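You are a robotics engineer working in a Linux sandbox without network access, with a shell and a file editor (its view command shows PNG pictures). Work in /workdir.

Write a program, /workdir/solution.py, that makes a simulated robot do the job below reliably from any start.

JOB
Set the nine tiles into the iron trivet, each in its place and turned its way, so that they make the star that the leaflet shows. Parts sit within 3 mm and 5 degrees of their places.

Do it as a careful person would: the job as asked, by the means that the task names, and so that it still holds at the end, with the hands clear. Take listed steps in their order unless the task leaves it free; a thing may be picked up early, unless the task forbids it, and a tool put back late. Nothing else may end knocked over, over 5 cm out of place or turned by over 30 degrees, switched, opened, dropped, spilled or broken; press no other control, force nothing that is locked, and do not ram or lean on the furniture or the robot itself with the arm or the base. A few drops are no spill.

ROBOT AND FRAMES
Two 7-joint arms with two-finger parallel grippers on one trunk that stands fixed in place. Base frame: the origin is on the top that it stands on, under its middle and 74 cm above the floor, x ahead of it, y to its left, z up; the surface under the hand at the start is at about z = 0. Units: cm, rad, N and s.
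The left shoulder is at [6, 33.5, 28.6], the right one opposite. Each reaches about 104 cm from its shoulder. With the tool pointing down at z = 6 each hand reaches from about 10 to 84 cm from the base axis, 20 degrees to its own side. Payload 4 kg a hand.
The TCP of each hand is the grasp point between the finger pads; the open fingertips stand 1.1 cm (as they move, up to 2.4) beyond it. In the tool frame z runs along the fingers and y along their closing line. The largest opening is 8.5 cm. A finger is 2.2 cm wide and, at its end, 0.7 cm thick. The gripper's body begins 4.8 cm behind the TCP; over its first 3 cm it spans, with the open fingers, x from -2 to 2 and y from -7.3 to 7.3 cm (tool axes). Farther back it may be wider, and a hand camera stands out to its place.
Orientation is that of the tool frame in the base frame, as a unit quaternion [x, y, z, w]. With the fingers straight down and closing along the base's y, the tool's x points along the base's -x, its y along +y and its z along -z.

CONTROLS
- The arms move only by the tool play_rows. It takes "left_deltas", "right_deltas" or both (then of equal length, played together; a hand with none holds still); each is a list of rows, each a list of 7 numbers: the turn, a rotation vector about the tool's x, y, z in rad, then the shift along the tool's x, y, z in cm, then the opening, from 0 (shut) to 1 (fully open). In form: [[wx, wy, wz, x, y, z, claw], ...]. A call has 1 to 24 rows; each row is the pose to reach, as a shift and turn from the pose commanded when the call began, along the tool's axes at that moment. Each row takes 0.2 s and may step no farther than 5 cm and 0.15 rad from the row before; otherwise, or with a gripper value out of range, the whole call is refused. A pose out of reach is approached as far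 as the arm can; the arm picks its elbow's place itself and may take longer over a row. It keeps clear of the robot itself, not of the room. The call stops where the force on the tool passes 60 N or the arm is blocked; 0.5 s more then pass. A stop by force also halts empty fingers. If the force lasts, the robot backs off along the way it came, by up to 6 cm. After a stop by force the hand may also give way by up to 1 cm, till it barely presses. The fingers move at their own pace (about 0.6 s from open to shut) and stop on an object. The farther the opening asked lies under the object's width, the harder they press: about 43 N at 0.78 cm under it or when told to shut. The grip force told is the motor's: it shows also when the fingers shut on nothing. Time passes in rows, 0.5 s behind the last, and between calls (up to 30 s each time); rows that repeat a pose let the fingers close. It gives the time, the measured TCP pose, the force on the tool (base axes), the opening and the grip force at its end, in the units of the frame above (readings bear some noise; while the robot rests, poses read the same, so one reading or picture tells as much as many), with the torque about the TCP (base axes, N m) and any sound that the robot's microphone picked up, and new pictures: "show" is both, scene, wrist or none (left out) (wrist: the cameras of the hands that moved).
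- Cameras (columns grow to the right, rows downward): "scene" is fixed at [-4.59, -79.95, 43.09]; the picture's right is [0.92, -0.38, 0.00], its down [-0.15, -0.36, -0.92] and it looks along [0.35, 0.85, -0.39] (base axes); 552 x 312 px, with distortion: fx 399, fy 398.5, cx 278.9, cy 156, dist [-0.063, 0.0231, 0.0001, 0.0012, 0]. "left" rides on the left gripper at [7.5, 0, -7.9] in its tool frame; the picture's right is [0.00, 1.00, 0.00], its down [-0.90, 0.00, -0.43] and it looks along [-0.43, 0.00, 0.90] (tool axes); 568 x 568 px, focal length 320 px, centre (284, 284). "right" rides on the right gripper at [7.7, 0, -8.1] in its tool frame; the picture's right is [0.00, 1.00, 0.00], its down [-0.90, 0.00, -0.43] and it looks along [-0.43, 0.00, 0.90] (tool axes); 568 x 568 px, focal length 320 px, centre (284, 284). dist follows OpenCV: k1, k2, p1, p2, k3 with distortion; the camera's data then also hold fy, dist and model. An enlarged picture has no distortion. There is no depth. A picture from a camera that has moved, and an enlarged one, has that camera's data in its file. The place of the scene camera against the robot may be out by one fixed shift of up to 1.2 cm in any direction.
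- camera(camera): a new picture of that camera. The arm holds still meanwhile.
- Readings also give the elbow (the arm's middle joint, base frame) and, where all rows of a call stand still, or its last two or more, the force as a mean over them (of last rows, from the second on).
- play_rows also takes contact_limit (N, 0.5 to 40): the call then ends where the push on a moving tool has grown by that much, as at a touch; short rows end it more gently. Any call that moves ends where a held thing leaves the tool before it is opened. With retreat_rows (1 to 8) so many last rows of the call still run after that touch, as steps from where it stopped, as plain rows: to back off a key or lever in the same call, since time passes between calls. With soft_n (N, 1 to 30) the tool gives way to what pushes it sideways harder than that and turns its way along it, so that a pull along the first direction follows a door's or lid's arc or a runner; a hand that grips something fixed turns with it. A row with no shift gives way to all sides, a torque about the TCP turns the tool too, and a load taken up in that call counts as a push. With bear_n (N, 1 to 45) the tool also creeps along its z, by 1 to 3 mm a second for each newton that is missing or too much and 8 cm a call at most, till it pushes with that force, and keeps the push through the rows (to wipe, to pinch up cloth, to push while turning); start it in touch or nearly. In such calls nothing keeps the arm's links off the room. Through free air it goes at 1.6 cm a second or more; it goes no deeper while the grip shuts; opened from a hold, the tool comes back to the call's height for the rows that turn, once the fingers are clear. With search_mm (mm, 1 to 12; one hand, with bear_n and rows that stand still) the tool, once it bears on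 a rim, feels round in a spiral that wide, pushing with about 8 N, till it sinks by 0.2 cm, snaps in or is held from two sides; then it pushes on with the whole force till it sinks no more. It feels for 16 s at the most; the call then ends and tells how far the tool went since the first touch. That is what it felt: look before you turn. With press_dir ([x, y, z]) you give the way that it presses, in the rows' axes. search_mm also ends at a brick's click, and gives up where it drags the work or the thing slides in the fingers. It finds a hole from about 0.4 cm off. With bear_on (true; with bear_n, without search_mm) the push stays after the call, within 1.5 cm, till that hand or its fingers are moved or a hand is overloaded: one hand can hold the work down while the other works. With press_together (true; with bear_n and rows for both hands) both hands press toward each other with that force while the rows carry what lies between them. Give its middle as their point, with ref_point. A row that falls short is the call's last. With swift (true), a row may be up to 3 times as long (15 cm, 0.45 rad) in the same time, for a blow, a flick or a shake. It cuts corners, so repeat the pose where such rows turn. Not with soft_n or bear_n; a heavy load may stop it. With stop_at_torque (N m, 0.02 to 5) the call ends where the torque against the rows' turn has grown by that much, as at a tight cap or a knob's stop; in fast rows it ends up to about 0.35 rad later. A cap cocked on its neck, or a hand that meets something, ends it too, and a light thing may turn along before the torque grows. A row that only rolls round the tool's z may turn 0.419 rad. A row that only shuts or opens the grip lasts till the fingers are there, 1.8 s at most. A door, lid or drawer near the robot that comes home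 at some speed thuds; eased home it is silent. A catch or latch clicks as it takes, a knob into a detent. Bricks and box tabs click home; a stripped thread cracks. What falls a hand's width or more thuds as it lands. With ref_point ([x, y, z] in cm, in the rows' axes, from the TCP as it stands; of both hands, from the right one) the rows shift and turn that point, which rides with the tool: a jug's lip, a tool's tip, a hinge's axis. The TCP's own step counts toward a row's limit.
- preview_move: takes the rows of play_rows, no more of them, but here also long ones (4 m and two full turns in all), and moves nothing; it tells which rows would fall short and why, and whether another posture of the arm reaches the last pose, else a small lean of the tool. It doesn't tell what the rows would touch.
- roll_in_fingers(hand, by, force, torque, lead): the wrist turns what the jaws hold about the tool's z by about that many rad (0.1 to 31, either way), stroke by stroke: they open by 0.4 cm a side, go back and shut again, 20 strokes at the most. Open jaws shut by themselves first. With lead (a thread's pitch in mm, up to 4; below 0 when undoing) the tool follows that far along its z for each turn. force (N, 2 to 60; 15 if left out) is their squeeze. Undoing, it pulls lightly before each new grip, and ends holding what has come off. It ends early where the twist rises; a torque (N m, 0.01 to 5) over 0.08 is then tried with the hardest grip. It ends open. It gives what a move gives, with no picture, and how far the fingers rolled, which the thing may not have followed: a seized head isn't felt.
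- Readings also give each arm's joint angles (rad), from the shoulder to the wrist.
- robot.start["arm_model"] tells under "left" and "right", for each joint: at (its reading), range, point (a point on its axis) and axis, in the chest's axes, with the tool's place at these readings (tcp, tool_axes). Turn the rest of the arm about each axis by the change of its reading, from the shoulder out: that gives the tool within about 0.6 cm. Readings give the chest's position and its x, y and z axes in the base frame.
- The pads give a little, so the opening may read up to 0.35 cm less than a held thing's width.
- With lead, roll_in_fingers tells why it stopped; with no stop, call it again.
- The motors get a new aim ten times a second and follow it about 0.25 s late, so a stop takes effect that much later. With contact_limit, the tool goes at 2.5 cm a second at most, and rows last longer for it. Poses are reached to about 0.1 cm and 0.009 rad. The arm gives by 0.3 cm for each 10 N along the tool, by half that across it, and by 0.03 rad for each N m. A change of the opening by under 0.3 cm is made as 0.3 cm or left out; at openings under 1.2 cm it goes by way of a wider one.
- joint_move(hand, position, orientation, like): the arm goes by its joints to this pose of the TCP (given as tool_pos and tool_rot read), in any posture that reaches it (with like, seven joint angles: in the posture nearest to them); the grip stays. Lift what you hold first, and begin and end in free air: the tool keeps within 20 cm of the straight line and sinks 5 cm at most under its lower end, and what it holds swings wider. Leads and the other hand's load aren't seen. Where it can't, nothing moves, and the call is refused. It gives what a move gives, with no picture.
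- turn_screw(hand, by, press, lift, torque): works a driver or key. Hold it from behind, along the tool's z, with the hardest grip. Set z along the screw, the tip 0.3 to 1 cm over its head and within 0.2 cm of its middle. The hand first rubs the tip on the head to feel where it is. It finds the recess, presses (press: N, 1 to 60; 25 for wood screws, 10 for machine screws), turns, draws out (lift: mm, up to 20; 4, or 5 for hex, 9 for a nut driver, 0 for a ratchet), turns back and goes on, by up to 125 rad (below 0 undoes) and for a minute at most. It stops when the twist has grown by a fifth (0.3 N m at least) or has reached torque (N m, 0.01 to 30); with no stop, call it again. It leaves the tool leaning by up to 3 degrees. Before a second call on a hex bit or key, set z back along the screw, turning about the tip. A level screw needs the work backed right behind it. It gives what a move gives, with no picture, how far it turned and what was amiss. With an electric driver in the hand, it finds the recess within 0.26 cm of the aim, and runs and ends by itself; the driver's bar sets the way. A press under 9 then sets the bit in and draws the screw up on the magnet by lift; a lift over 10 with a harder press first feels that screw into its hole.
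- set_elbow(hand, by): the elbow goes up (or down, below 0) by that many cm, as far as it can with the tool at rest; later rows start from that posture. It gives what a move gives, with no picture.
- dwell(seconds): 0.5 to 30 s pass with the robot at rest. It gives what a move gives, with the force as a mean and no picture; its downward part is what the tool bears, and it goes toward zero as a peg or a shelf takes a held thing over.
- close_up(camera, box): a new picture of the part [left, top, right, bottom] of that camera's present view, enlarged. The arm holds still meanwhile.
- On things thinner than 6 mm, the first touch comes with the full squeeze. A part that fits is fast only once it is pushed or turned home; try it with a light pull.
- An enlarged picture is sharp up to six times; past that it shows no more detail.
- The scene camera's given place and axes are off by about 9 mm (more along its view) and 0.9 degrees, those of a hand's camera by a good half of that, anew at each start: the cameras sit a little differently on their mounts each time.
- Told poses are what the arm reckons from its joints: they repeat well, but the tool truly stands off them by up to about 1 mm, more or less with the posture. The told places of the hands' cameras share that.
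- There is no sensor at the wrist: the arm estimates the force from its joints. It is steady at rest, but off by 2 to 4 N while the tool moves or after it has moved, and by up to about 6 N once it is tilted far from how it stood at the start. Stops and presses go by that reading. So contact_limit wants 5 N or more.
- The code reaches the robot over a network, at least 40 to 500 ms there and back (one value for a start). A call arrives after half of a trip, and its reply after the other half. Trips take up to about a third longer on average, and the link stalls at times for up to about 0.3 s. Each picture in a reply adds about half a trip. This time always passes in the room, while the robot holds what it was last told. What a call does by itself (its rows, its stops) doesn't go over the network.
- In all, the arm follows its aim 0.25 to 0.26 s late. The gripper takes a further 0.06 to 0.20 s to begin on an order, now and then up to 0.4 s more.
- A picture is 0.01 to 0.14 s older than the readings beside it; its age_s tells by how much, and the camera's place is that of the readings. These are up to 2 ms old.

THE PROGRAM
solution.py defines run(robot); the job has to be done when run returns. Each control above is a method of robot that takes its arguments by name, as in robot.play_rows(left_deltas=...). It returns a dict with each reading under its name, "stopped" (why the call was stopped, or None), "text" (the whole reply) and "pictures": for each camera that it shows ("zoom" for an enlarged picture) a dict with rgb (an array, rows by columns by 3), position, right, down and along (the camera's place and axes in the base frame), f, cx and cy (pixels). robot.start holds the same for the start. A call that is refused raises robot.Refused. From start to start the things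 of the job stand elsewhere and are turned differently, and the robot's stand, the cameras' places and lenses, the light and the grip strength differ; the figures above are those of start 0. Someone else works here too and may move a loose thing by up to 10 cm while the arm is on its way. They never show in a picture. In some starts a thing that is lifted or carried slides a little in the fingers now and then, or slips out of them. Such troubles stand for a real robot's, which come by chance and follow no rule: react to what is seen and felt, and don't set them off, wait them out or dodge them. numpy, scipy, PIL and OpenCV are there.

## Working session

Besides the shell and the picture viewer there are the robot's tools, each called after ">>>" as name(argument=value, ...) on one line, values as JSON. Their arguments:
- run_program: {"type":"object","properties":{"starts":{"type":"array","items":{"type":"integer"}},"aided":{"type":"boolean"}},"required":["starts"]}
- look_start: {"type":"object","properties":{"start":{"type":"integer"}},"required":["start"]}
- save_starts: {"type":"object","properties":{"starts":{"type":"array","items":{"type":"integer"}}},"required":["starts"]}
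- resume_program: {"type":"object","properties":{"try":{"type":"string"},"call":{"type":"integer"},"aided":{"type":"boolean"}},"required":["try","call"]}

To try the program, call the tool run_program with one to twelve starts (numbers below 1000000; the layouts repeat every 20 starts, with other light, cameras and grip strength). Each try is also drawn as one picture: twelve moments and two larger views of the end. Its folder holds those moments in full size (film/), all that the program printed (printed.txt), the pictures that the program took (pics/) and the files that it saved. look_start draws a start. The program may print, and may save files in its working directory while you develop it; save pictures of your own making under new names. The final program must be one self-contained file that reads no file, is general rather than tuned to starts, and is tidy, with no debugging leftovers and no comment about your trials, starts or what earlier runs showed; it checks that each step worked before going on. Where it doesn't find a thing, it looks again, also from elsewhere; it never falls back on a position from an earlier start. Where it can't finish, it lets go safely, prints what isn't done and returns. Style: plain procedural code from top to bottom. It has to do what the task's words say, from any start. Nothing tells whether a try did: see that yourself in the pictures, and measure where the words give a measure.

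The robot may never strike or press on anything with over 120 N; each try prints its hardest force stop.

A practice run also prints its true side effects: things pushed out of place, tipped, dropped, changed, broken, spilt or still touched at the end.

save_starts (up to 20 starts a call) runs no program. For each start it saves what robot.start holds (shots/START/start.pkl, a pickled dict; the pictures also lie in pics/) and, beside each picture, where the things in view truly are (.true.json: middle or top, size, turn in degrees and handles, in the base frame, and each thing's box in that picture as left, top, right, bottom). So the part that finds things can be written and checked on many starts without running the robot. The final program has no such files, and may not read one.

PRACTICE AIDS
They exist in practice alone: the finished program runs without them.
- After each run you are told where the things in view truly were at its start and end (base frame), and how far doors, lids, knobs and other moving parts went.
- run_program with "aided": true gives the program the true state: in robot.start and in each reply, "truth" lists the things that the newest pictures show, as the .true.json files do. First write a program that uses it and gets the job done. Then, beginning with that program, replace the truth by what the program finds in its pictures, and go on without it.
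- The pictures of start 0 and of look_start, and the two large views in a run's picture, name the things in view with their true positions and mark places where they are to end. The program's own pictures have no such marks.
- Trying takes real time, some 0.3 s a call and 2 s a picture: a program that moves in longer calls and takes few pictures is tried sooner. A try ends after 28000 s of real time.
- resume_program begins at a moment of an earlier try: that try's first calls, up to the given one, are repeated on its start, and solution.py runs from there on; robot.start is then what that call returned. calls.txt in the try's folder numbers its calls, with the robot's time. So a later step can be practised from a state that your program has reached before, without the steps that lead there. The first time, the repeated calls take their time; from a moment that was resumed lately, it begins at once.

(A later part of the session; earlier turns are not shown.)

View /workdir/tmp/scene1.png

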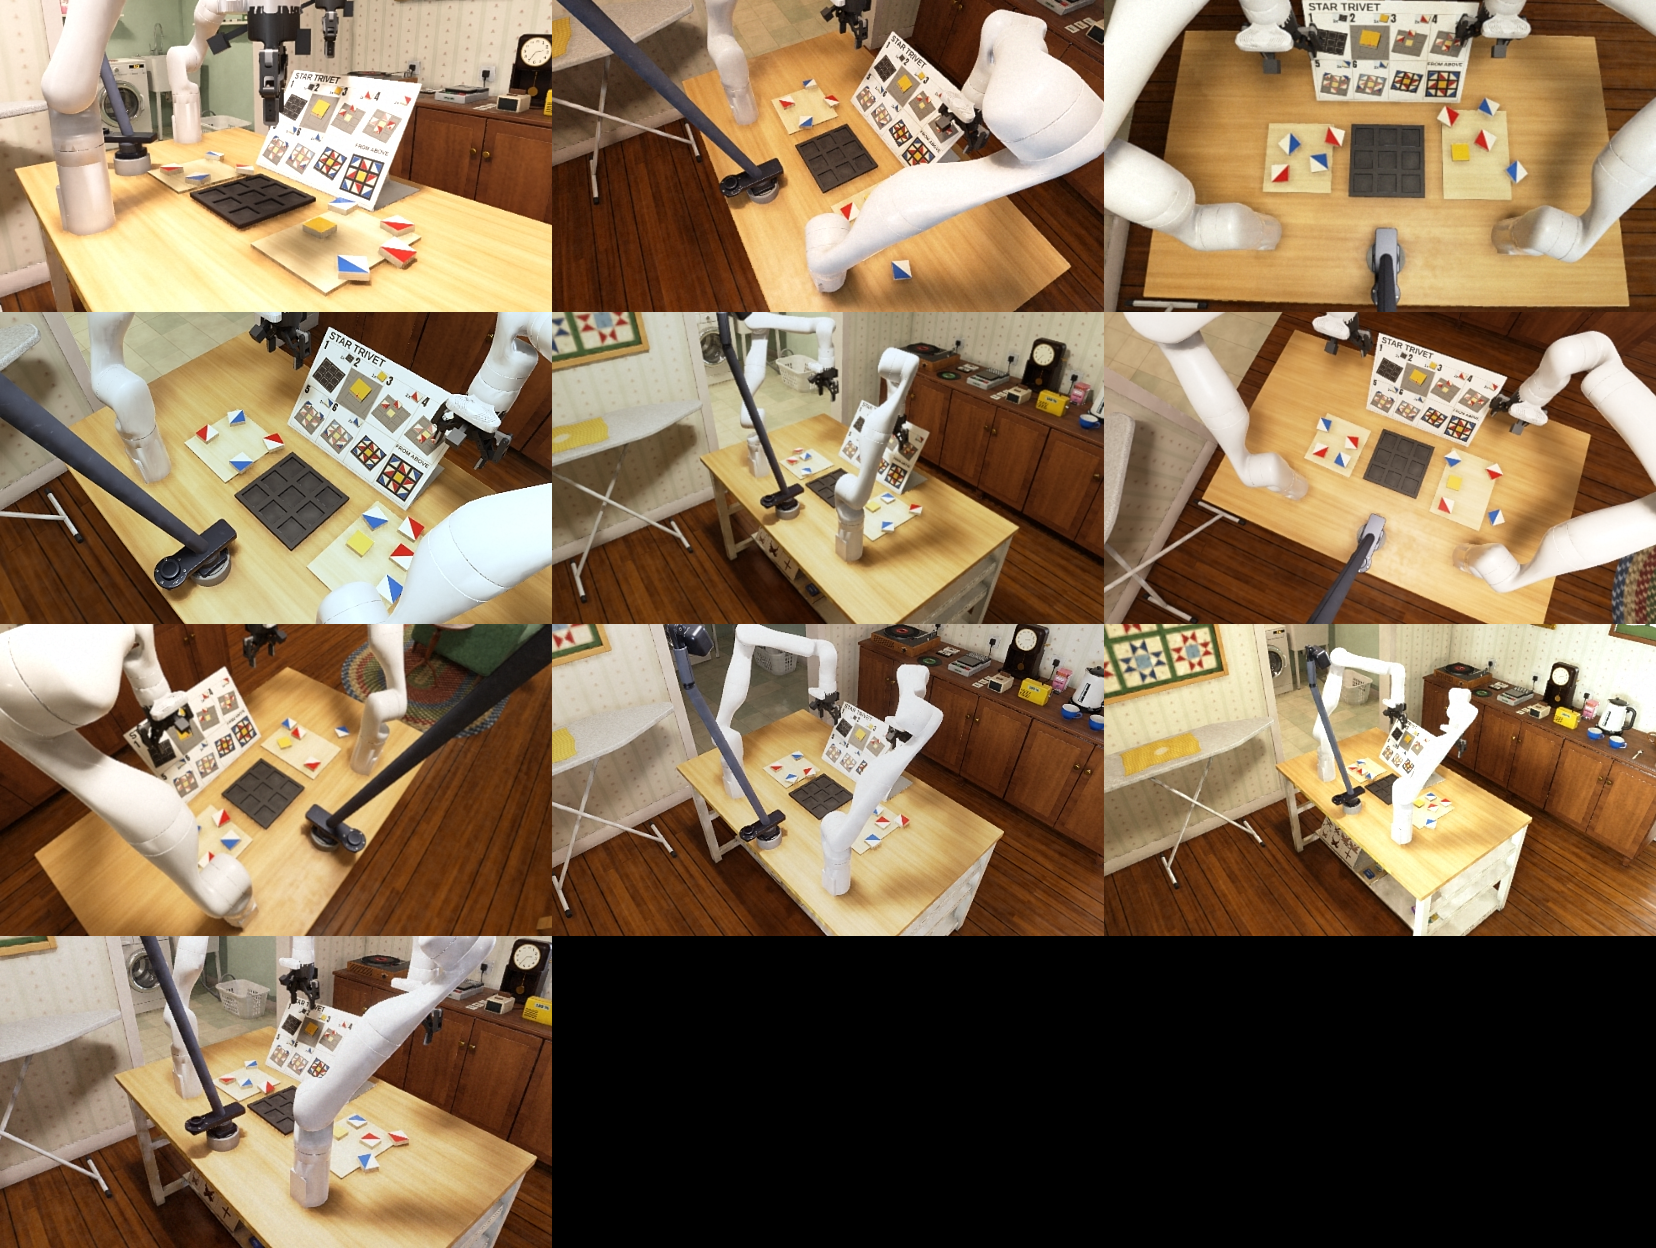

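View /workdir/tmp/wr2.png

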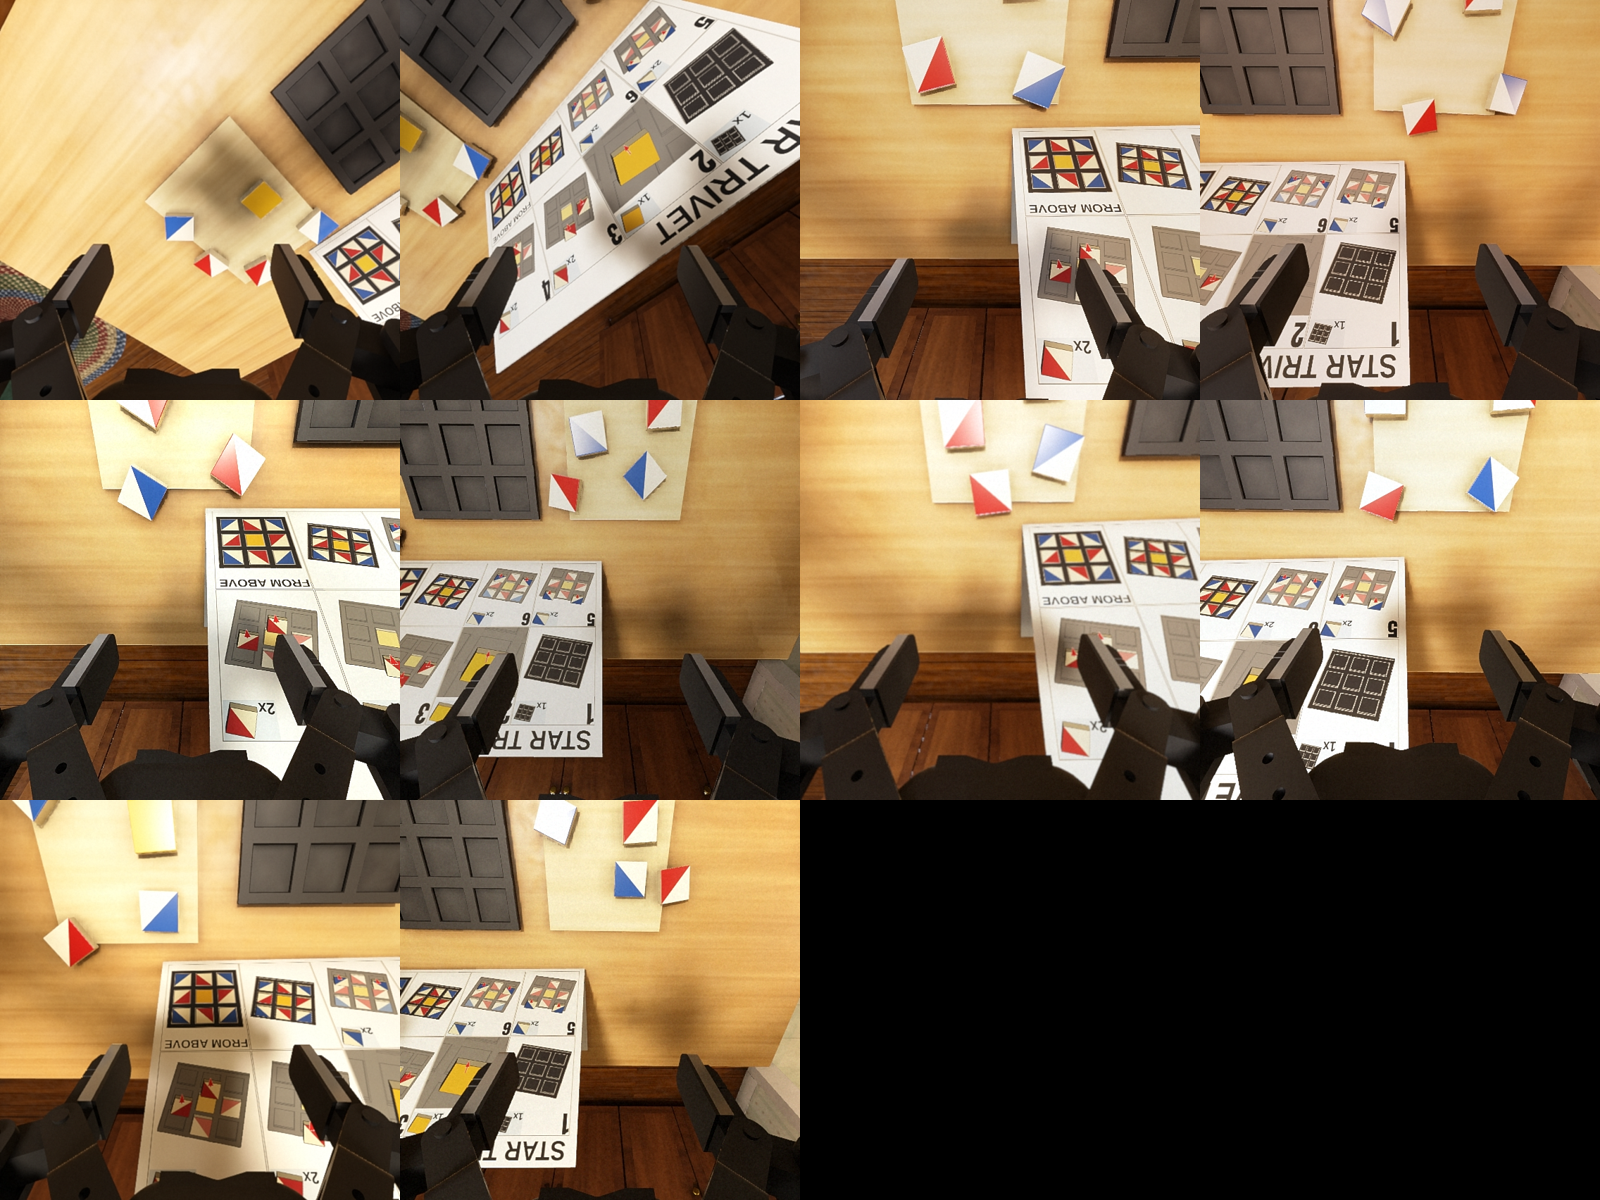

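>>> look_start(start=10)

```text
t: 0.0
left_tool_pos: [54.32, -0.6, 32.66]
left_tool_rot: [-0.001, 1.0, 0.0, 0.0]
left_wrist_force: [0.0, 0.0, 0.0]
left_wrist_torque: [0.0, 0.0, 0.0]
left_gripper_width: 8.51
left_grasp_force: 0.0
left_joint angles: [0.557, 0.723, -0.134, 0.747, 0.089, 1.677, 2.492]
left_elbow: [29.8, 18.78, 60.23]
right_tool_pos: [45.07, -43.15, 26.19]
right_tool_rot: [0.0, 1.0, -0.001, 0.0]
right_wrist_force: [0.0, 0.0, 0.0]
right_wrist_torque: [0.0, 0.0, 0.0]
right_gripper_width: 8.51
right_grasp_force: 0.0
right_joint angles: [0.536, 0.41, 1.122, 1.716, -0.386, 1.262, -2.466]
right_elbow: [21.28, -24.9, 66.89]
chest position: [-0.01, 0.0, 28.57]
chest axes: [[1.0, 0.0004, 0.0], [-0.0004, 1.0, 0.0], [0.0, 0.0, 1.0]]
pictures: runs/003_start10/pics/000_scene.png, runs/003_start10/pics/000_right.png, runs/003_start10/pics/000_left.png
```

```bash
cd /workdir; python3 -c "
from PIL import Image
im=Image.new('RGB',(1656,568+624))
im.paste(Image.open('runs/003_start10/pics/000_scene.png').resize((1104,624)),(0,0))
im.paste(Image.open('runs/003_start10/pics/000_right.png'),(0,624))
im.paste(Image.open('runs/003_start10/pics/000_left.png'),(568,624))
im.save('tmp/a.png')
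"
cat > solution.py <<'EOF'
import numpy as np
from scipy.spatial.transform import Rotation as Rot
def run(robot):
    r=robot.close_up(camera='right', box=[300,150,440,260])
    print(r['text']); print({k:v for k,v in r['pictures']['zoom'].items() if k!='rgb'}, r['pictures']['zoom']['rgb'].shape)
    r=robot.close_up(camera='scene', box=[190,0,380,110])
    print({k:v for k,v in r['pictures']['zoom'].items() if k!='rgb'}, r['pictures']['zoom']['rgb'].shape)
    r=robot.close_up(camera='left', box=[0,0,200,200])
    r=robot.close_up(camera='left', box=[150,20,400,200])
    r=robot.close_up(camera='left', box=[0,200,300,500])
    print(robot.start.get('truth'))
    print([a for a in dir(robot) if not a.startswith('_')])
EOF
```

```text
(no output)
```

View /workdir/tmp/a.png

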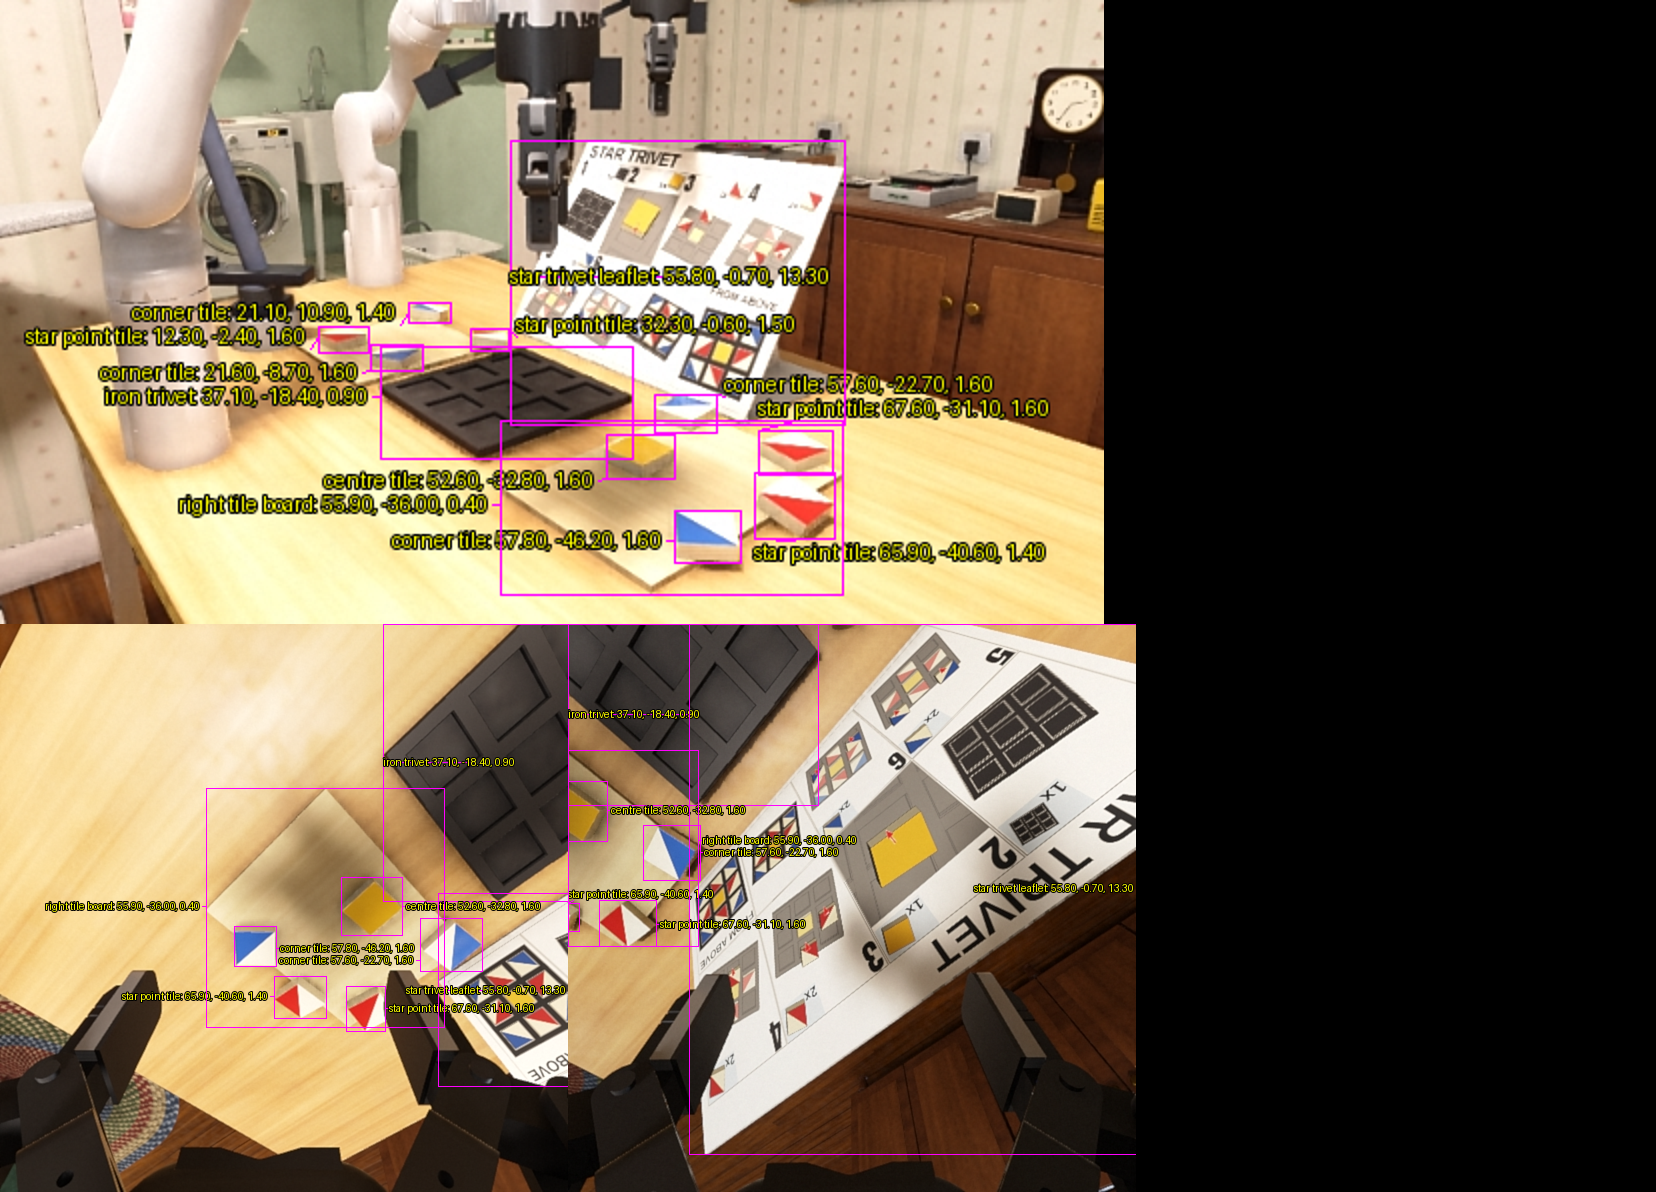

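>>> run_program(starts=[12], aided=true)

```text
start 12: the program ran to its end; ended at 2 s after 5 calls; force stops 0; side effects: none; picture: runs/004_start12/film.png
truly, at the start (base frame, cm): iron trivet middle [26.5, 0.0, 0.9], turned -90.0 degrees; centre tile middle [29.0, -20.4, 1.6], turned -87.0 degrees; star point tile middle [22.0, 29.6, 1.6], turned 4.0 degrees; corner tile middle [25.2, 19.0, 1.6], turned 100.0 degrees; star point tile middle [32.9, 15.1, 1.5], turned -101.0 degrees; corner tile middle [23.7, -35.8, 1.3], turned -142.0 degrees; star point tile middle [39.5, -17.2, 1.6], turned 58.0 degrees; corner tile middle [30.5, 27.6, 1.6], turned 45.0 degrees; star point tile middle [32.6, -27.6, 1.6], turned -120.0 degrees; corner tile middle [42.5, -29.1, 1.5], turned -121.0 degrees; star trivet leaflet middle [54.0, 0.0, 13.3], turned -90.0 degrees; right tile board middle [29.0, -25.0, 0.4], turned -90.0 degrees; left tile board middle [27.0, 25.0, 0.4], turned -90.0 degrees
truly, at the end (base frame, cm): iron trivet middle [26.5, 0.0, 0.9], turned -90.0 degrees; centre tile middle [29.0, -20.4, 1.6], turned -87.0 degrees; star point tile middle [22.0, 29.6, 1.6], turned 4.0 degrees; corner tile middle [25.2, 19.0, 1.6], turned 100.0 degrees; star point tile middle [32.9, 15.1, 1.5], turned -101.0 degrees; corner tile middle [23.7, -35.8, 1.3], turned -142.0 degrees; star point tile middle [39.5, -17.2, 1.6], turned 58.0 degrees; corner tile middle [30.5, 27.6, 1.6], turned 45.0 degrees; star point tile middle [32.6, -27.6, 1.6], turned -120.0 degrees; corner tile middle [42.5, -29.1, 1.5], turned -121.0 degrees; star trivet leaflet middle [54.0, 0.0, 13.3], turned -90.0 degrees; right tile board middle [29.0, -25.0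, 0.4], turned -90.0 degrees; left tile board middle [27.0, 25.0, 0.4], turned -90.0 degrees
4.06 times; it has an f, cx and cy of its own
{'position': array([ 42.14, -21.95,  33.26]), 'right': array([7.0e-04, 1.0e+00, 1.8e-03]), 'down': array([ 0.9026, -0.0014,  0.4305]), 'along': array([ 0.4305,  0.0012, -0.9026]), 'f': 1299.1, 'cx': -64.9, 'cy': 604.5, 'age_s': 0.028} (568, 568, 3)
{'position': array([  4.23,   0.74, 101.61]), 'right': array([ 0.005, -1.   ,  0.   ]), 'down': array([-0.9753, -0.0049, -0.2207]), 'along': array([ 0.2207,  0.0011, -0.9753]), 'f': 1032.6, 'cx': 259.0, 'cy': 443.4, 'age_s': 0.041} (315, 552, 3)
[{'name': 'iron trivet', 'centre': [26.5, 0.0, 0.9], 'size': [20.9, 20.9, 1.7], 'yaw': -90.0, 'tilt': 0, 'foot_top_z': [0.0, 1.7]}, {'name': 'centre tile', 'centre': [29.0, -20.4, 1.6], 'size': [4.8, 4.8, 1.5], 'yaw': -87.0, 'tilt': 0, 'foot_top_z': [0.8, 2.3]}, {'name': 'star point tile', 'centre': [22.0, 29.6, 1.6], 'size': [4.8, 4.8, 1.5], 'yaw': 4.0, 'tilt': 0, 'foot_top_z': [0.8, 2.3]}, {'name': 'corner tile', 'centre': [25.2, 19.0, 1.6], 'size': [4.8, 4.8, 1.5], 'yaw': 100.0, 'tilt': 0, 'foot_top_z': [0.8, 2.3]}, {'name': 'star point tile', 'centre': [32.9, 15.1, 1.5], 'size': [4.8, 4.8, 1.5], 'yaw': -101.0, 'tilt': 15, 'foot_top_z': [0.0, 2.9]}, {'name': 'corner tile', 'centre': [23.7, -35.8, 1.3], 'size': [4.8, 4.8, 1.5], 'yaw': -142.0, 'tilt': 10, 'foot_top_z': [0.0, 2.7]}, {'name': 'star point tile', 'centre': [39.5, -17.2, 1.6], 'size': [4.8, 4.8, 1.5], 'yaw': 58.0, 'tilt': 0, 'foot_top_z': [0.8, 2.3]}, {'name': 'corner tile', 'centre': [30.5, 27.6, 1.6], 'size': [4.8, 4.8, 1.5], 'yaw': 45.0, 'tilt': 0, 'foot_top_z': [0.8, 2.3]}, {'name': 'star point tile', 'centre': [32.6, -27.6, 1.6], 'size': [4.8, 4.8, 1.5], 'yaw': -120.0, 'tilt': 0, 'foot_top_z':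 [0.8, 2.3]}, {'name': 'corner tile', 'centre': [42.5, -29.1, 1.5], 'size': [4.8, 4.8, 1.5], 'yaw': -121.0, 'tilt': 13, 'foot_top_z': [0.0, 2.9]}, {'name': 'star trivet leaflet', 'centre': [54.0, 0.0, 13.3], 'size': [42.0, 19.3, 26.5], 'yaw': -90.0, 'tilt': 0, 'foot_top_z': [0.0, 26.5]}, {'name': 'right tile board', 'centre': [29.0, -25.0, 0.4], 'size': [19.0, 26.0, 0.8], 'yaw': -90.0, 'tilt': 0, 'foot_top_z': [0.0, 0.8]}, {'name': 'left tile board', 'centre': [27.0, 25.0, 0.4], 'size': [19.0, 20.0, 0.8], 'yaw': -90.0, 'tilt': 0, 'foot_top_z': [0.0, 0.8]}]
['Refused', 'start']
```

```bash
cd /workdir; ls -R runs/004_start12; cat runs/004_start12/calls.txt; python3 -c "
from PIL import Image
import glob
fs=sorted(glob.glob('runs/004_start12/pics/*zoom*.png'))
im=Image.new('RGB',(568*3,568*2))
for i,f in enumerate(fs): im.paste(Image.open(f),((i%3)*568,(i//3)*568))
im.save('tmp/a.png')
"
```

```text
runs/004_start12:
calls.txt
film
film.png
pics
printed.txt
solution.py

runs/004_start12/film:
00_0s.png
01_0s.png
02_0s.png
03_0s.png
04_0s.png
05_0s.png
06_2s.png
07_2s.png
08_2s.png
09_2s.png
10_2s.png
11_2s.png

runs/004_start12/pics:
000_left.json
000_left.png
000_right.json
000_right.png
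000_scene.json
000_scene.png
001_zoom.json
001_zoom.png
002_zoom.json
002_zoom.png
003_zoom.json
003_zoom.png
004_zoom.json
004_zoom.png
005_zoom.json
005_zoom.png
1 0.2 s close_up
2 0.5 s close_up
3 0.9 s close_up
4 1.3 s close_up
5 1.7 s close_up
```

View /workdir/tmp/a.png

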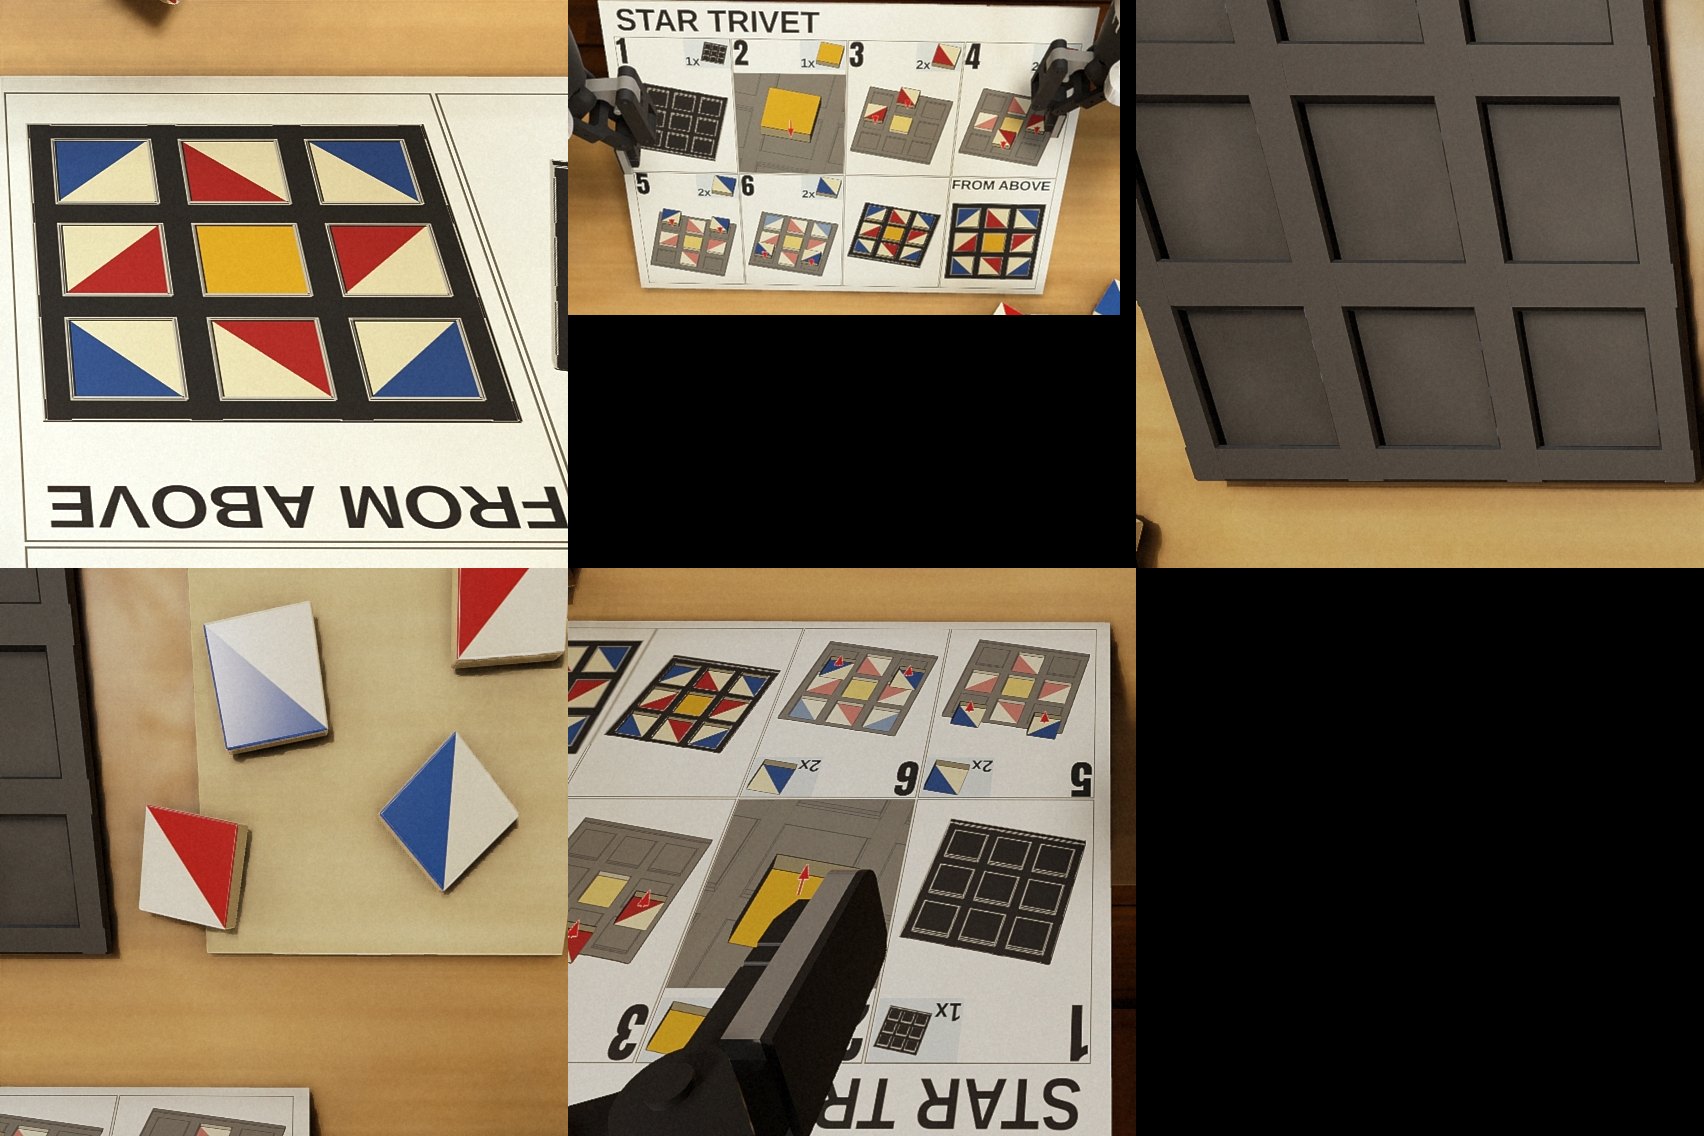

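View /workdir/runs/004_start12/film.png

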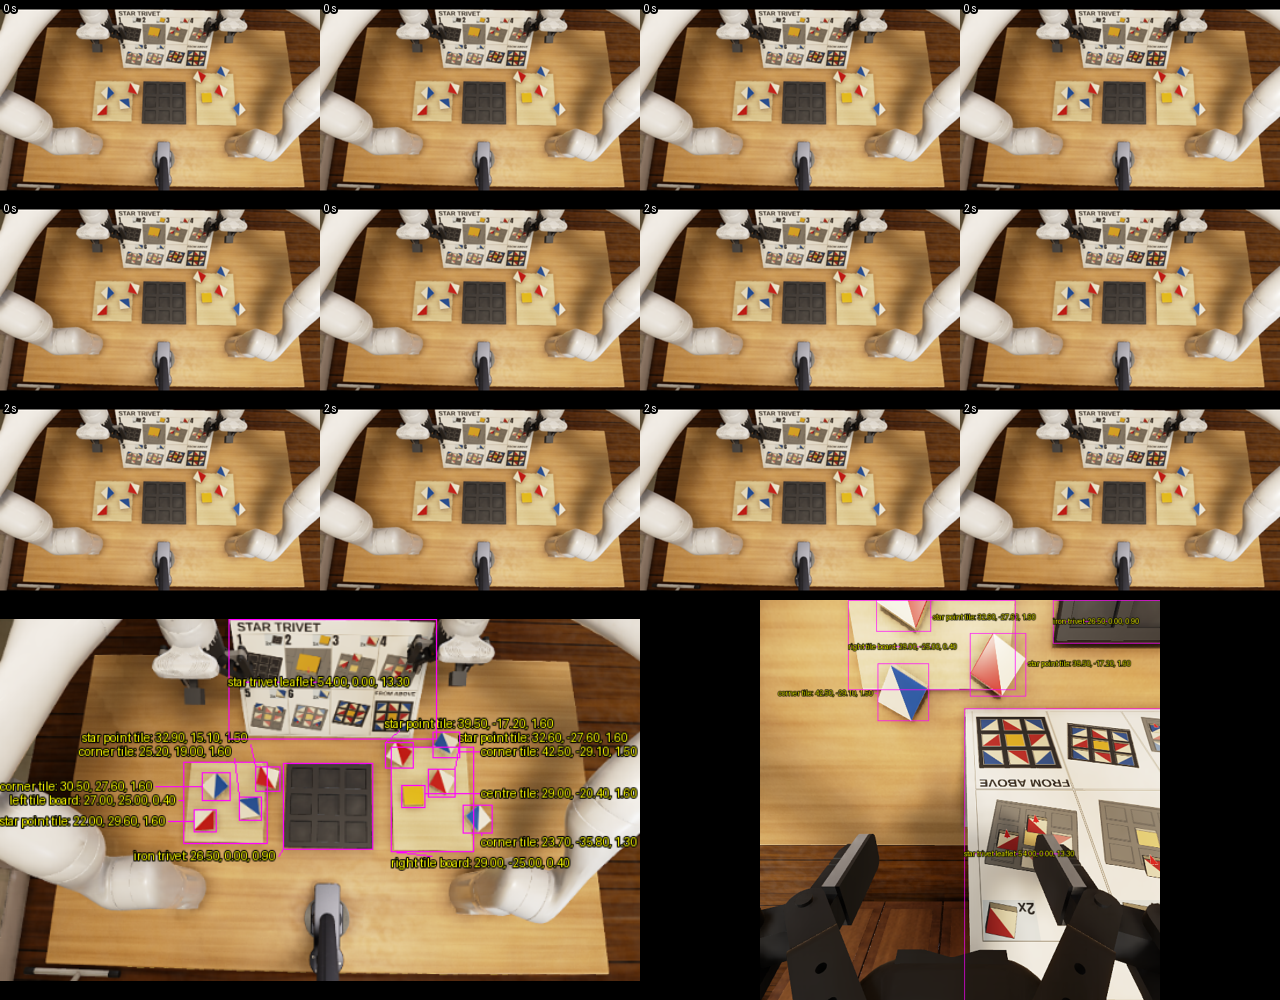

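```bash
cd /workdir; cat > tmp/chk.py <<'EOF'
import json,pickle,numpy as np,cv2
from PIL import Image
tiles=[]
for s in range(20):
    st=pickle.load(open(f'shots/{s}/start.pkl','rb'))
    from scipy.spatial.transform import Rotation as R
    out=[]
    for h in ('left','right'):
        p=st['pictures'][h]; Rt=R.from_quat(st[h+'_tool_rot']).as_matrix()
        out.append((np.round(Rt.T@(p['position']-st[h+'_tool_pos']),1).tolist(),np.round(Rt.T@p['along'],2).tolist(),p['f'],p['cx'],p['cy'],p.get('dist'),p['rgb'].shape[:2], st[h+'_joint angles'][6]))
    print(s,out)
    th={}
    for c in ('scene','left','right'):
        for t in json.load(open(f'shots/{s}/pics/000_{c}.true.json'))['things']: th[t['name']+str(t['centre'])]=t
    L=[t for t in th.values() if 'leaflet' in t['name']][0]
    a=np.radians(L['yaw']); ex=np.array([np.cos(a),np.sin(a),0]); ey=np.array([-np.sin(a),np.cos(a),0])
    c=np.array([*L['centre'][:2],0.]); lean=np.radians(30)
    up=ey*np.sin(lean)+np.array([0,0,np.cos(lean)]); o=c-ey*9.65
    p=st['pictures']['right']
    u,v=np.meshgrid(np.linspace(0,22,330),np.linspace(15,-1,240))
    P=o+u[...,None]*ex+v[...,None]*up-p['position']
    X=P@p['right']/(P@p['along'])*p['f']+p['cx'];Y=P@p['down']/(P@p['along'])*p['f']+p['cy']
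    tiles.append(cv2.remap(p['rgb'],X.astype('f4'),Y.astype('f4'),cv2.INTER_CUBIC))
    for t in th.values():
        if t['name'].endswith('tile'):
            d=[np.hypot(t['centre'][0]-6,t['centre'][1]-sg*33.2) for sg in (1,-1)]
            if min(d)<25 and max(d)>69: print('    hard',t['centre'],np.round(d,1),t['yaw'],t['tilt'])
Image.fromarray(np.vstack([np.hstack(tiles[i*5:i*5+5]) for i in range(4)])).save('tmp/a.png')
EOF
python3 tmp/chk.py
```

```text
0 [([7.6, 0.1, -7.9], [-0.43, -0.0, 0.9], 320.2, 284.0, 284.0, None, (568, 568), 2.656), ([7.6, 0.0, -8.3], [-0.43, 0.0, 0.9], 320.2, 284.0, 284.0, None, (568, 568), 2.463)]
    hard [26.9, -36.3, 1.2] [72.6 21.1] -170.0 10
1 [([7.8, 0.1, -8.1], [-0.43, 0.0, 0.9], 320.2, 284.0, 284.0, None, (568, 568), 2.674), ([7.6, -0.0, -8.3], [-0.43, 0.0, 0.9], 320.2, 284.0, 284.0, None, (568, 568), 2.452)]
    hard [22.3, -34.2, 1.6] [69.3 16.3] 15.0 0
    hard [29.5, 34.0, 1.6] [23.5 71.2] -115.0 0
2 [([7.8, 0.1, -8.1], [-0.43, 0.0, 0.9], 320.2, 284.0, 284.0, None, (568, 568), 2.519), ([7.6, -0.0, -8.3], [-0.43, 0.0, 0.9], 320.2, 284.0, 284.0, None, (568, 568), 2.517)]
3 [([7.8, 0.1, -8.2], [-0.43, 0.0, 0.9], 320.2, 284.0, 284.0, None, (568, 568), 2.3), ([7.6, 0.0, -8.3], [-0.43, 0.0, 0.9], 320.2, 284.0, 284.0, None, (568, 568), 2.555)]
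4 [([7.8, 0.1, -8.2], [-0.43, -0.0, 0.9], 320.2, 284.0, 284.0, None, (568, 568), 2.538), ([7.6, -0.0, -8.3], [-0.43, -0.0, 0.9], 320.2, 284.0, 284.0, None, (568, 568), 2.452)]
    hard [21.5, -36.4, 1.2] [71.3 15.8] -175.0 11
5 [([7.8, 0.1, -8.2], [-0.43, -0.0, 0.9], 320.2, 284.0, 284.0, None, (568, 568), 2.459), ([7.6, -0.0, -8.3], [-0.43, 0.0, 0.9], 320.2, 284.0, 284.0, None, (568, 568), 2.424)]
6 [([7.8, 0.1, -8.2], [-0.43, 0.0, 0.9], 320.2, 284.0, 284.0, None, (568, 568), 2.632), ([7.6, -0.0, -8.3], [-0.43, -0.0, 0.9], 320.2, 284.0, 284.0, None, (568, 568), 2.426)]
    hard [23.8, -35.1, 1.4] [70.6 17.9] 135.0 12
7 [([7.8, 0.1, -8.2], [-0.43, 0.0, 0.9], 320.2, 284.0, 284.0, None, (568, 568), 2.447), ([7.6, -0.0, -8.3], [-0.43, 0.0, 0.9], 320.2, 284.0, 284.0, None, (568, 568), 2.494)]
8 [([7.8, 0.1, -8.1], [-0.43, 0.0, 0.9], 320.2, 284.0, 284.0, None, (568, 568), 2.506), ([7.6, 0.0, -8.3], [-0.43, 0.0, 0.9], 320.2, 284.0, 284.0, None, (568, 568), 2.447)]
    hard [30.8, -34.9, 1.6] [72.5 24.9] -89.0 0
9 [([7.8, 0.1, -8.1], [-0.43, 0.0, 0.9], 320.2, 284.0, 284.0, None, (568, 568), 2.445), ([7.6, -0.0, -8.3], [-0.43, -0.0, 0.9], 320.2, 284.0, 284.0, None, (568, 568), 2.464)]
    hard [25.6, -33.4, 1.6] [69.4 19.6] 171.0 0
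10 [([7.8, 0.1, -8.1], [-0.43, -0.0, 0.9], 320.2, 284.0, 284.0, None, (568, 568), 2.492), ([7.6, -0.0, -8.3], [-0.43, 0.0, 0.9], 320.2, 284.0, 284.0, None, (568, 568), -2.466)]
11 [([7.8, 0.1, -8.2], [-0.43, -0.0, 0.9], 320.2, 284.0, 284.0, None, (568, 568), 2.649), ([7.6, -0.0, -8.4], [-0.43, -0.0, 0.9], 320.2, 284.0, 284.0, None, (568, 568), 2.456)]
    hard [24.0, -41.6, 0.8] [76.9 19.9] -24.0 0
12 [([7.8, 0.1, -8.1], [-0.43, 0.0, 0.9], 320.2, 284.0, 284.0, None, (568, 568), 2.707), ([7.6, -0.0, -8.3], [-0.43, 0.0, 0.9], 320.2, 284.0, 284.0, None, (568, 568), 2.429)]
    hard [23.7, -35.8, 1.3] [71.2 17.9] -142.0 10
13 [([8.0, 0.1, -8.1], [-0.43, 0.0, 0.9], 320.2, 284.0, 284.0, None, (568, 568), 2.576), ([7.6, 0.0, -8.4], [-0.43, -0.0, 0.9], 320.2, 284.0, 284.0, None, (568, 568), 2.581)]
14 [([7.8, 0.1, -8.1], [-0.43, -0.0, 0.9], 320.2, 284.0, 284.0, None, (568, 568), 2.204), ([7.6, -0.0, -8.3], [-0.43, -0.0, 0.9], 320.2, 284.0, 284.0, None, (568, 568), 2.442)]
    hard [29.8, 35.6, 1.3] [23.9 72.8] 9.0 12
    hard [25.2, -33.2, 1.6] [69.1 19.2] -138.0 0
15 [([7.8, 0.1, -8.1], [-0.43, -0.0, 0.9], 320.2, 284.0, 284.0, None, (568, 568), 2.595), ([7.6, -0.0, -8.3], [-0.43, -0.0, 0.9], 320.2, 284.0, 284.0, None, (568, 568), 2.477)]
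    hard [22.8, -38.6, 0.8] [73.7 17.6] -142.0 0
16 [([7.8, 0.1, -8.1], [-0.43, 0.0, 0.9], 320.2, 284.0, 284.0, None, (568, 568), 2.498), ([7.6, -0.0, -8.3], [-0.43, 0.0, 0.9], 320.2, 284.0, 284.0, None, (568, 568), 2.416)]
    hard [20.8, -42.1, 0.8] [76.7 17.3] 58.0 0
17 [([7.8, 0.1, -8.1], [-0.43, -0.0, 0.9], 320.2, 284.0, 284.0, None, (568, 568), 2.58), ([7.4, -0.0, -7.9], [-0.43, 0.0, 0.9], 320.2, 284.0, 284.0, None, (568, 568), 2.44)]
    hard [28.2, 33.8, 1.6] [22.2 70.6] 4.0 0
18 [([7.8, 0.1, -8.1], [-0.43, 0.0, 0.9], 320.2, 284.0, 284.0, None, (568, 568), 2.45), ([7.6, -0.0, -8.4], [-0.43, 0.0, 0.9], 320.2, 284.0, 284.0, None, (568, 568), 2.428)]
    hard [22.5, -35.8, 1.3] [70.9 16.7] -145.0 10
19 [([7.8, 0.1, -8.1], [-0.43, 0.0, 0.9], 320.2, 284.0, 284.0, None, (568, 568), 2.515), ([7.6, -0.0, -8.3], [-0.43, 0.0, 0.9], 320.2, 284.0, 284.0, None, (568, 568), 2.468)]
    hard [25.7, -35.4, 1.4] [71.4 19.8] -109.0 12
```

View /workdir/tmp/a.png

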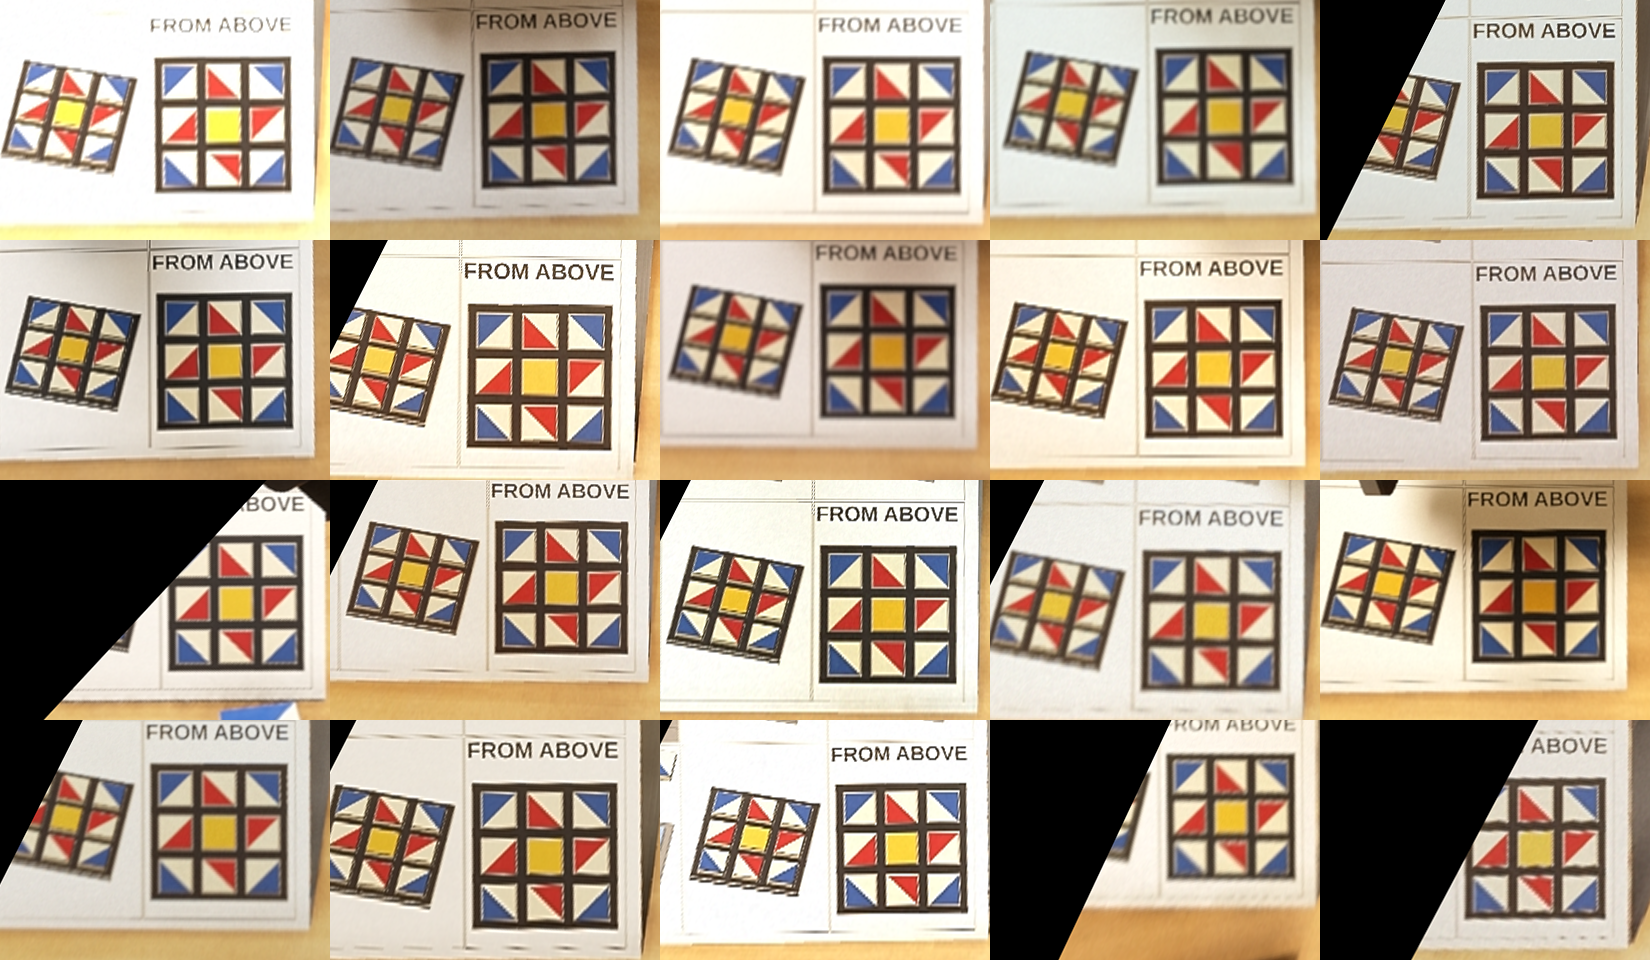

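```bash
cd /workdir; mkdir -p dev; cat > dev/base0.py <<'EOF'
import pickle, time
import numpy as np, cv2
from scipy.spatial.transform import Rotation as Rot
DOWN = np.diag([-1., 1., -1.])
S = {}
LOG = []
def rz(a): return Rot.from_rotvec([0,0,a]).as_matrix()
def ry(a): return Rot.from_rotvec([0,a,0]).as_matrix()
def pose(h):
    r=S['r']; return np.array(r[h+'_tool_pos']), Rot.from_quat(r[h+'_tool_rot']).as_matrix()
def note(r,tag=''):
    S['r']={**S['r'],**r}
    d=dict(r); d['tag']=tag; LOG.append(d)
    return r
def heading(R): return np.arctan2(-R[0,1],R[1,1])
def path(p0,R0,p1,R1,turn=None,step=4.,ang=0.14):
    h0,h1=heading(R0),heading(R1)
    d=(h1-h0+np.pi)%(2*np.pi)-np.pi
    if turn is not None: d+=2*np.pi*np.round((turn-d)/2/np.pi)
    A,B=rz(-h0)@R0,rz(-h1)@R1
    w=Rot.from_matrix(B@A.T).as_rotvec()
    n=max(1,int(np.ceil(max(np.linalg.norm(p1-p0)/step,np.hypot(abs(d),np.linalg.norm(w))/ang))))
    return [(p0+(p1-p0)*t, rz(h0+d*t)@Rot.from_rotvec(w*t).as_matrix()@A) for t in np.arange(1,n+1)/n]
def rows(p0,R0,ps,claw):
    return [[*map(float,Rot.from_matrix(R0.T@R).as_rotvec()),*map(float,R0.T@(p-p0)),claw] for p,R in ps]
def go(robot,h,p,R,claw=1.,show=None,turn=None,step=4.,**kw):
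    ps=path(*pose(h),np.array(p,float),R,turn,step)
    while ps:
        part,ps=ps[:20],ps[20:]
        a=dict(kw)
        if show and not ps: a['show']=show
        r=note(robot.play_rows(**{h+'_deltas':rows(*pose(h),part,claw)},**a),h)
    pm,Rm=pose(h)
    print(h,np.round(p,1),'hd %.2f'%heading(R),'err',np.round(pm-p,2),np.round(Rot.from_matrix(Rm@R.T).as_rotvec(),3),'q',r[h+'_joint angles'],'el',r[h+'_elbow'],'F',r[h+'_wrist_force'],'t',r['t'],r['stopped'])
    if 'short' in r['text']: print(r['text'])
    return r
def dump():
    for d in LOG:
        for p in d.get('pictures',{}).values():
            p['rgb']=cv2.imencode('.png',p['rgb'])[1]
    pickle.dump(LOG,open('log.pkl','wb'))
EOF
cat > dev/exp1.py <<'EOF'
def run(robot):
    S['r']=dict(robot.start); note(robot.start,'start')
    for h,sg in (('left',1),('right',-1)):
        p,R=pose(h)
        go(robot,h,[p[0]-3,p[1],36],R)
        go(robot,h,[30,sg*20,34],rz(sg*0.0)@DOWN,show='wrist')
    print(S['r']['text'])
    go(robot,'right',[32,-36,30],rz(-0.8)@DOWN)
    h='left'
    go(robot,h,[26,2,18],DOWN,show='wrist')
    go(robot,h,[26,2,18],rz(1.57)@DOWN,show='wrist')
    go(robot,h,[26,2,18],rz(3.1)@DOWN,show='both')
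    note(robot.close_up(camera='scene',box=[180,20,380,140]))
    go(robot,h,[26,2,18],rz(4.7)@DOWN,show='wrist')
    go(robot,h,[26,2,7],rz(4.7)@DOWN,show='wrist')
    go(robot,h,[26,2,7],rz(3.1)@DOWN)
    go(robot,h,[35,25,7],rz(3.1)@DOWN)
    go(robot,h,[31,30,7],rz(3.1)@DOWN,show='wrist')
    p,R=pose(h)
    for t in ([22,30,7],[26,30,7]):
        print(robot.preview_move(left_deltas=rows(p,R,path(p,R,np.array(t),R),1.))['text'])
    go(robot,h,[22,30,7],ry(0.35)@rz(3.1)@DOWN,show='wrist')
    go(robot,h,[22,30,7],ry(0.35)@rz(1.57)@DOWN,show='wrist')
    go(robot,h,[22,30,7],ry(0.35)@rz(0.2)@DOWN,show='wrist')
    go(robot,h,[22,30,7],ry(0.35)@rz(-0.4)@DOWN)
    go(robot,h,[26,0,7],rz(-0.4)@DOWN)
    go(robot,h,[26,0,7],rz(-1.0)@DOWN)
    go(robot,h,[26,0,7],rz(-1.5)@DOWN)
    go(robot,h,[26,0,7],rz(0)@DOWN)
    go(robot,h,[26,0,15],rz(0)@DOWN)
    dump()
EOF
cat dev/base0.py dev/exp1.py > solution.py
```

```text
(no output)
```

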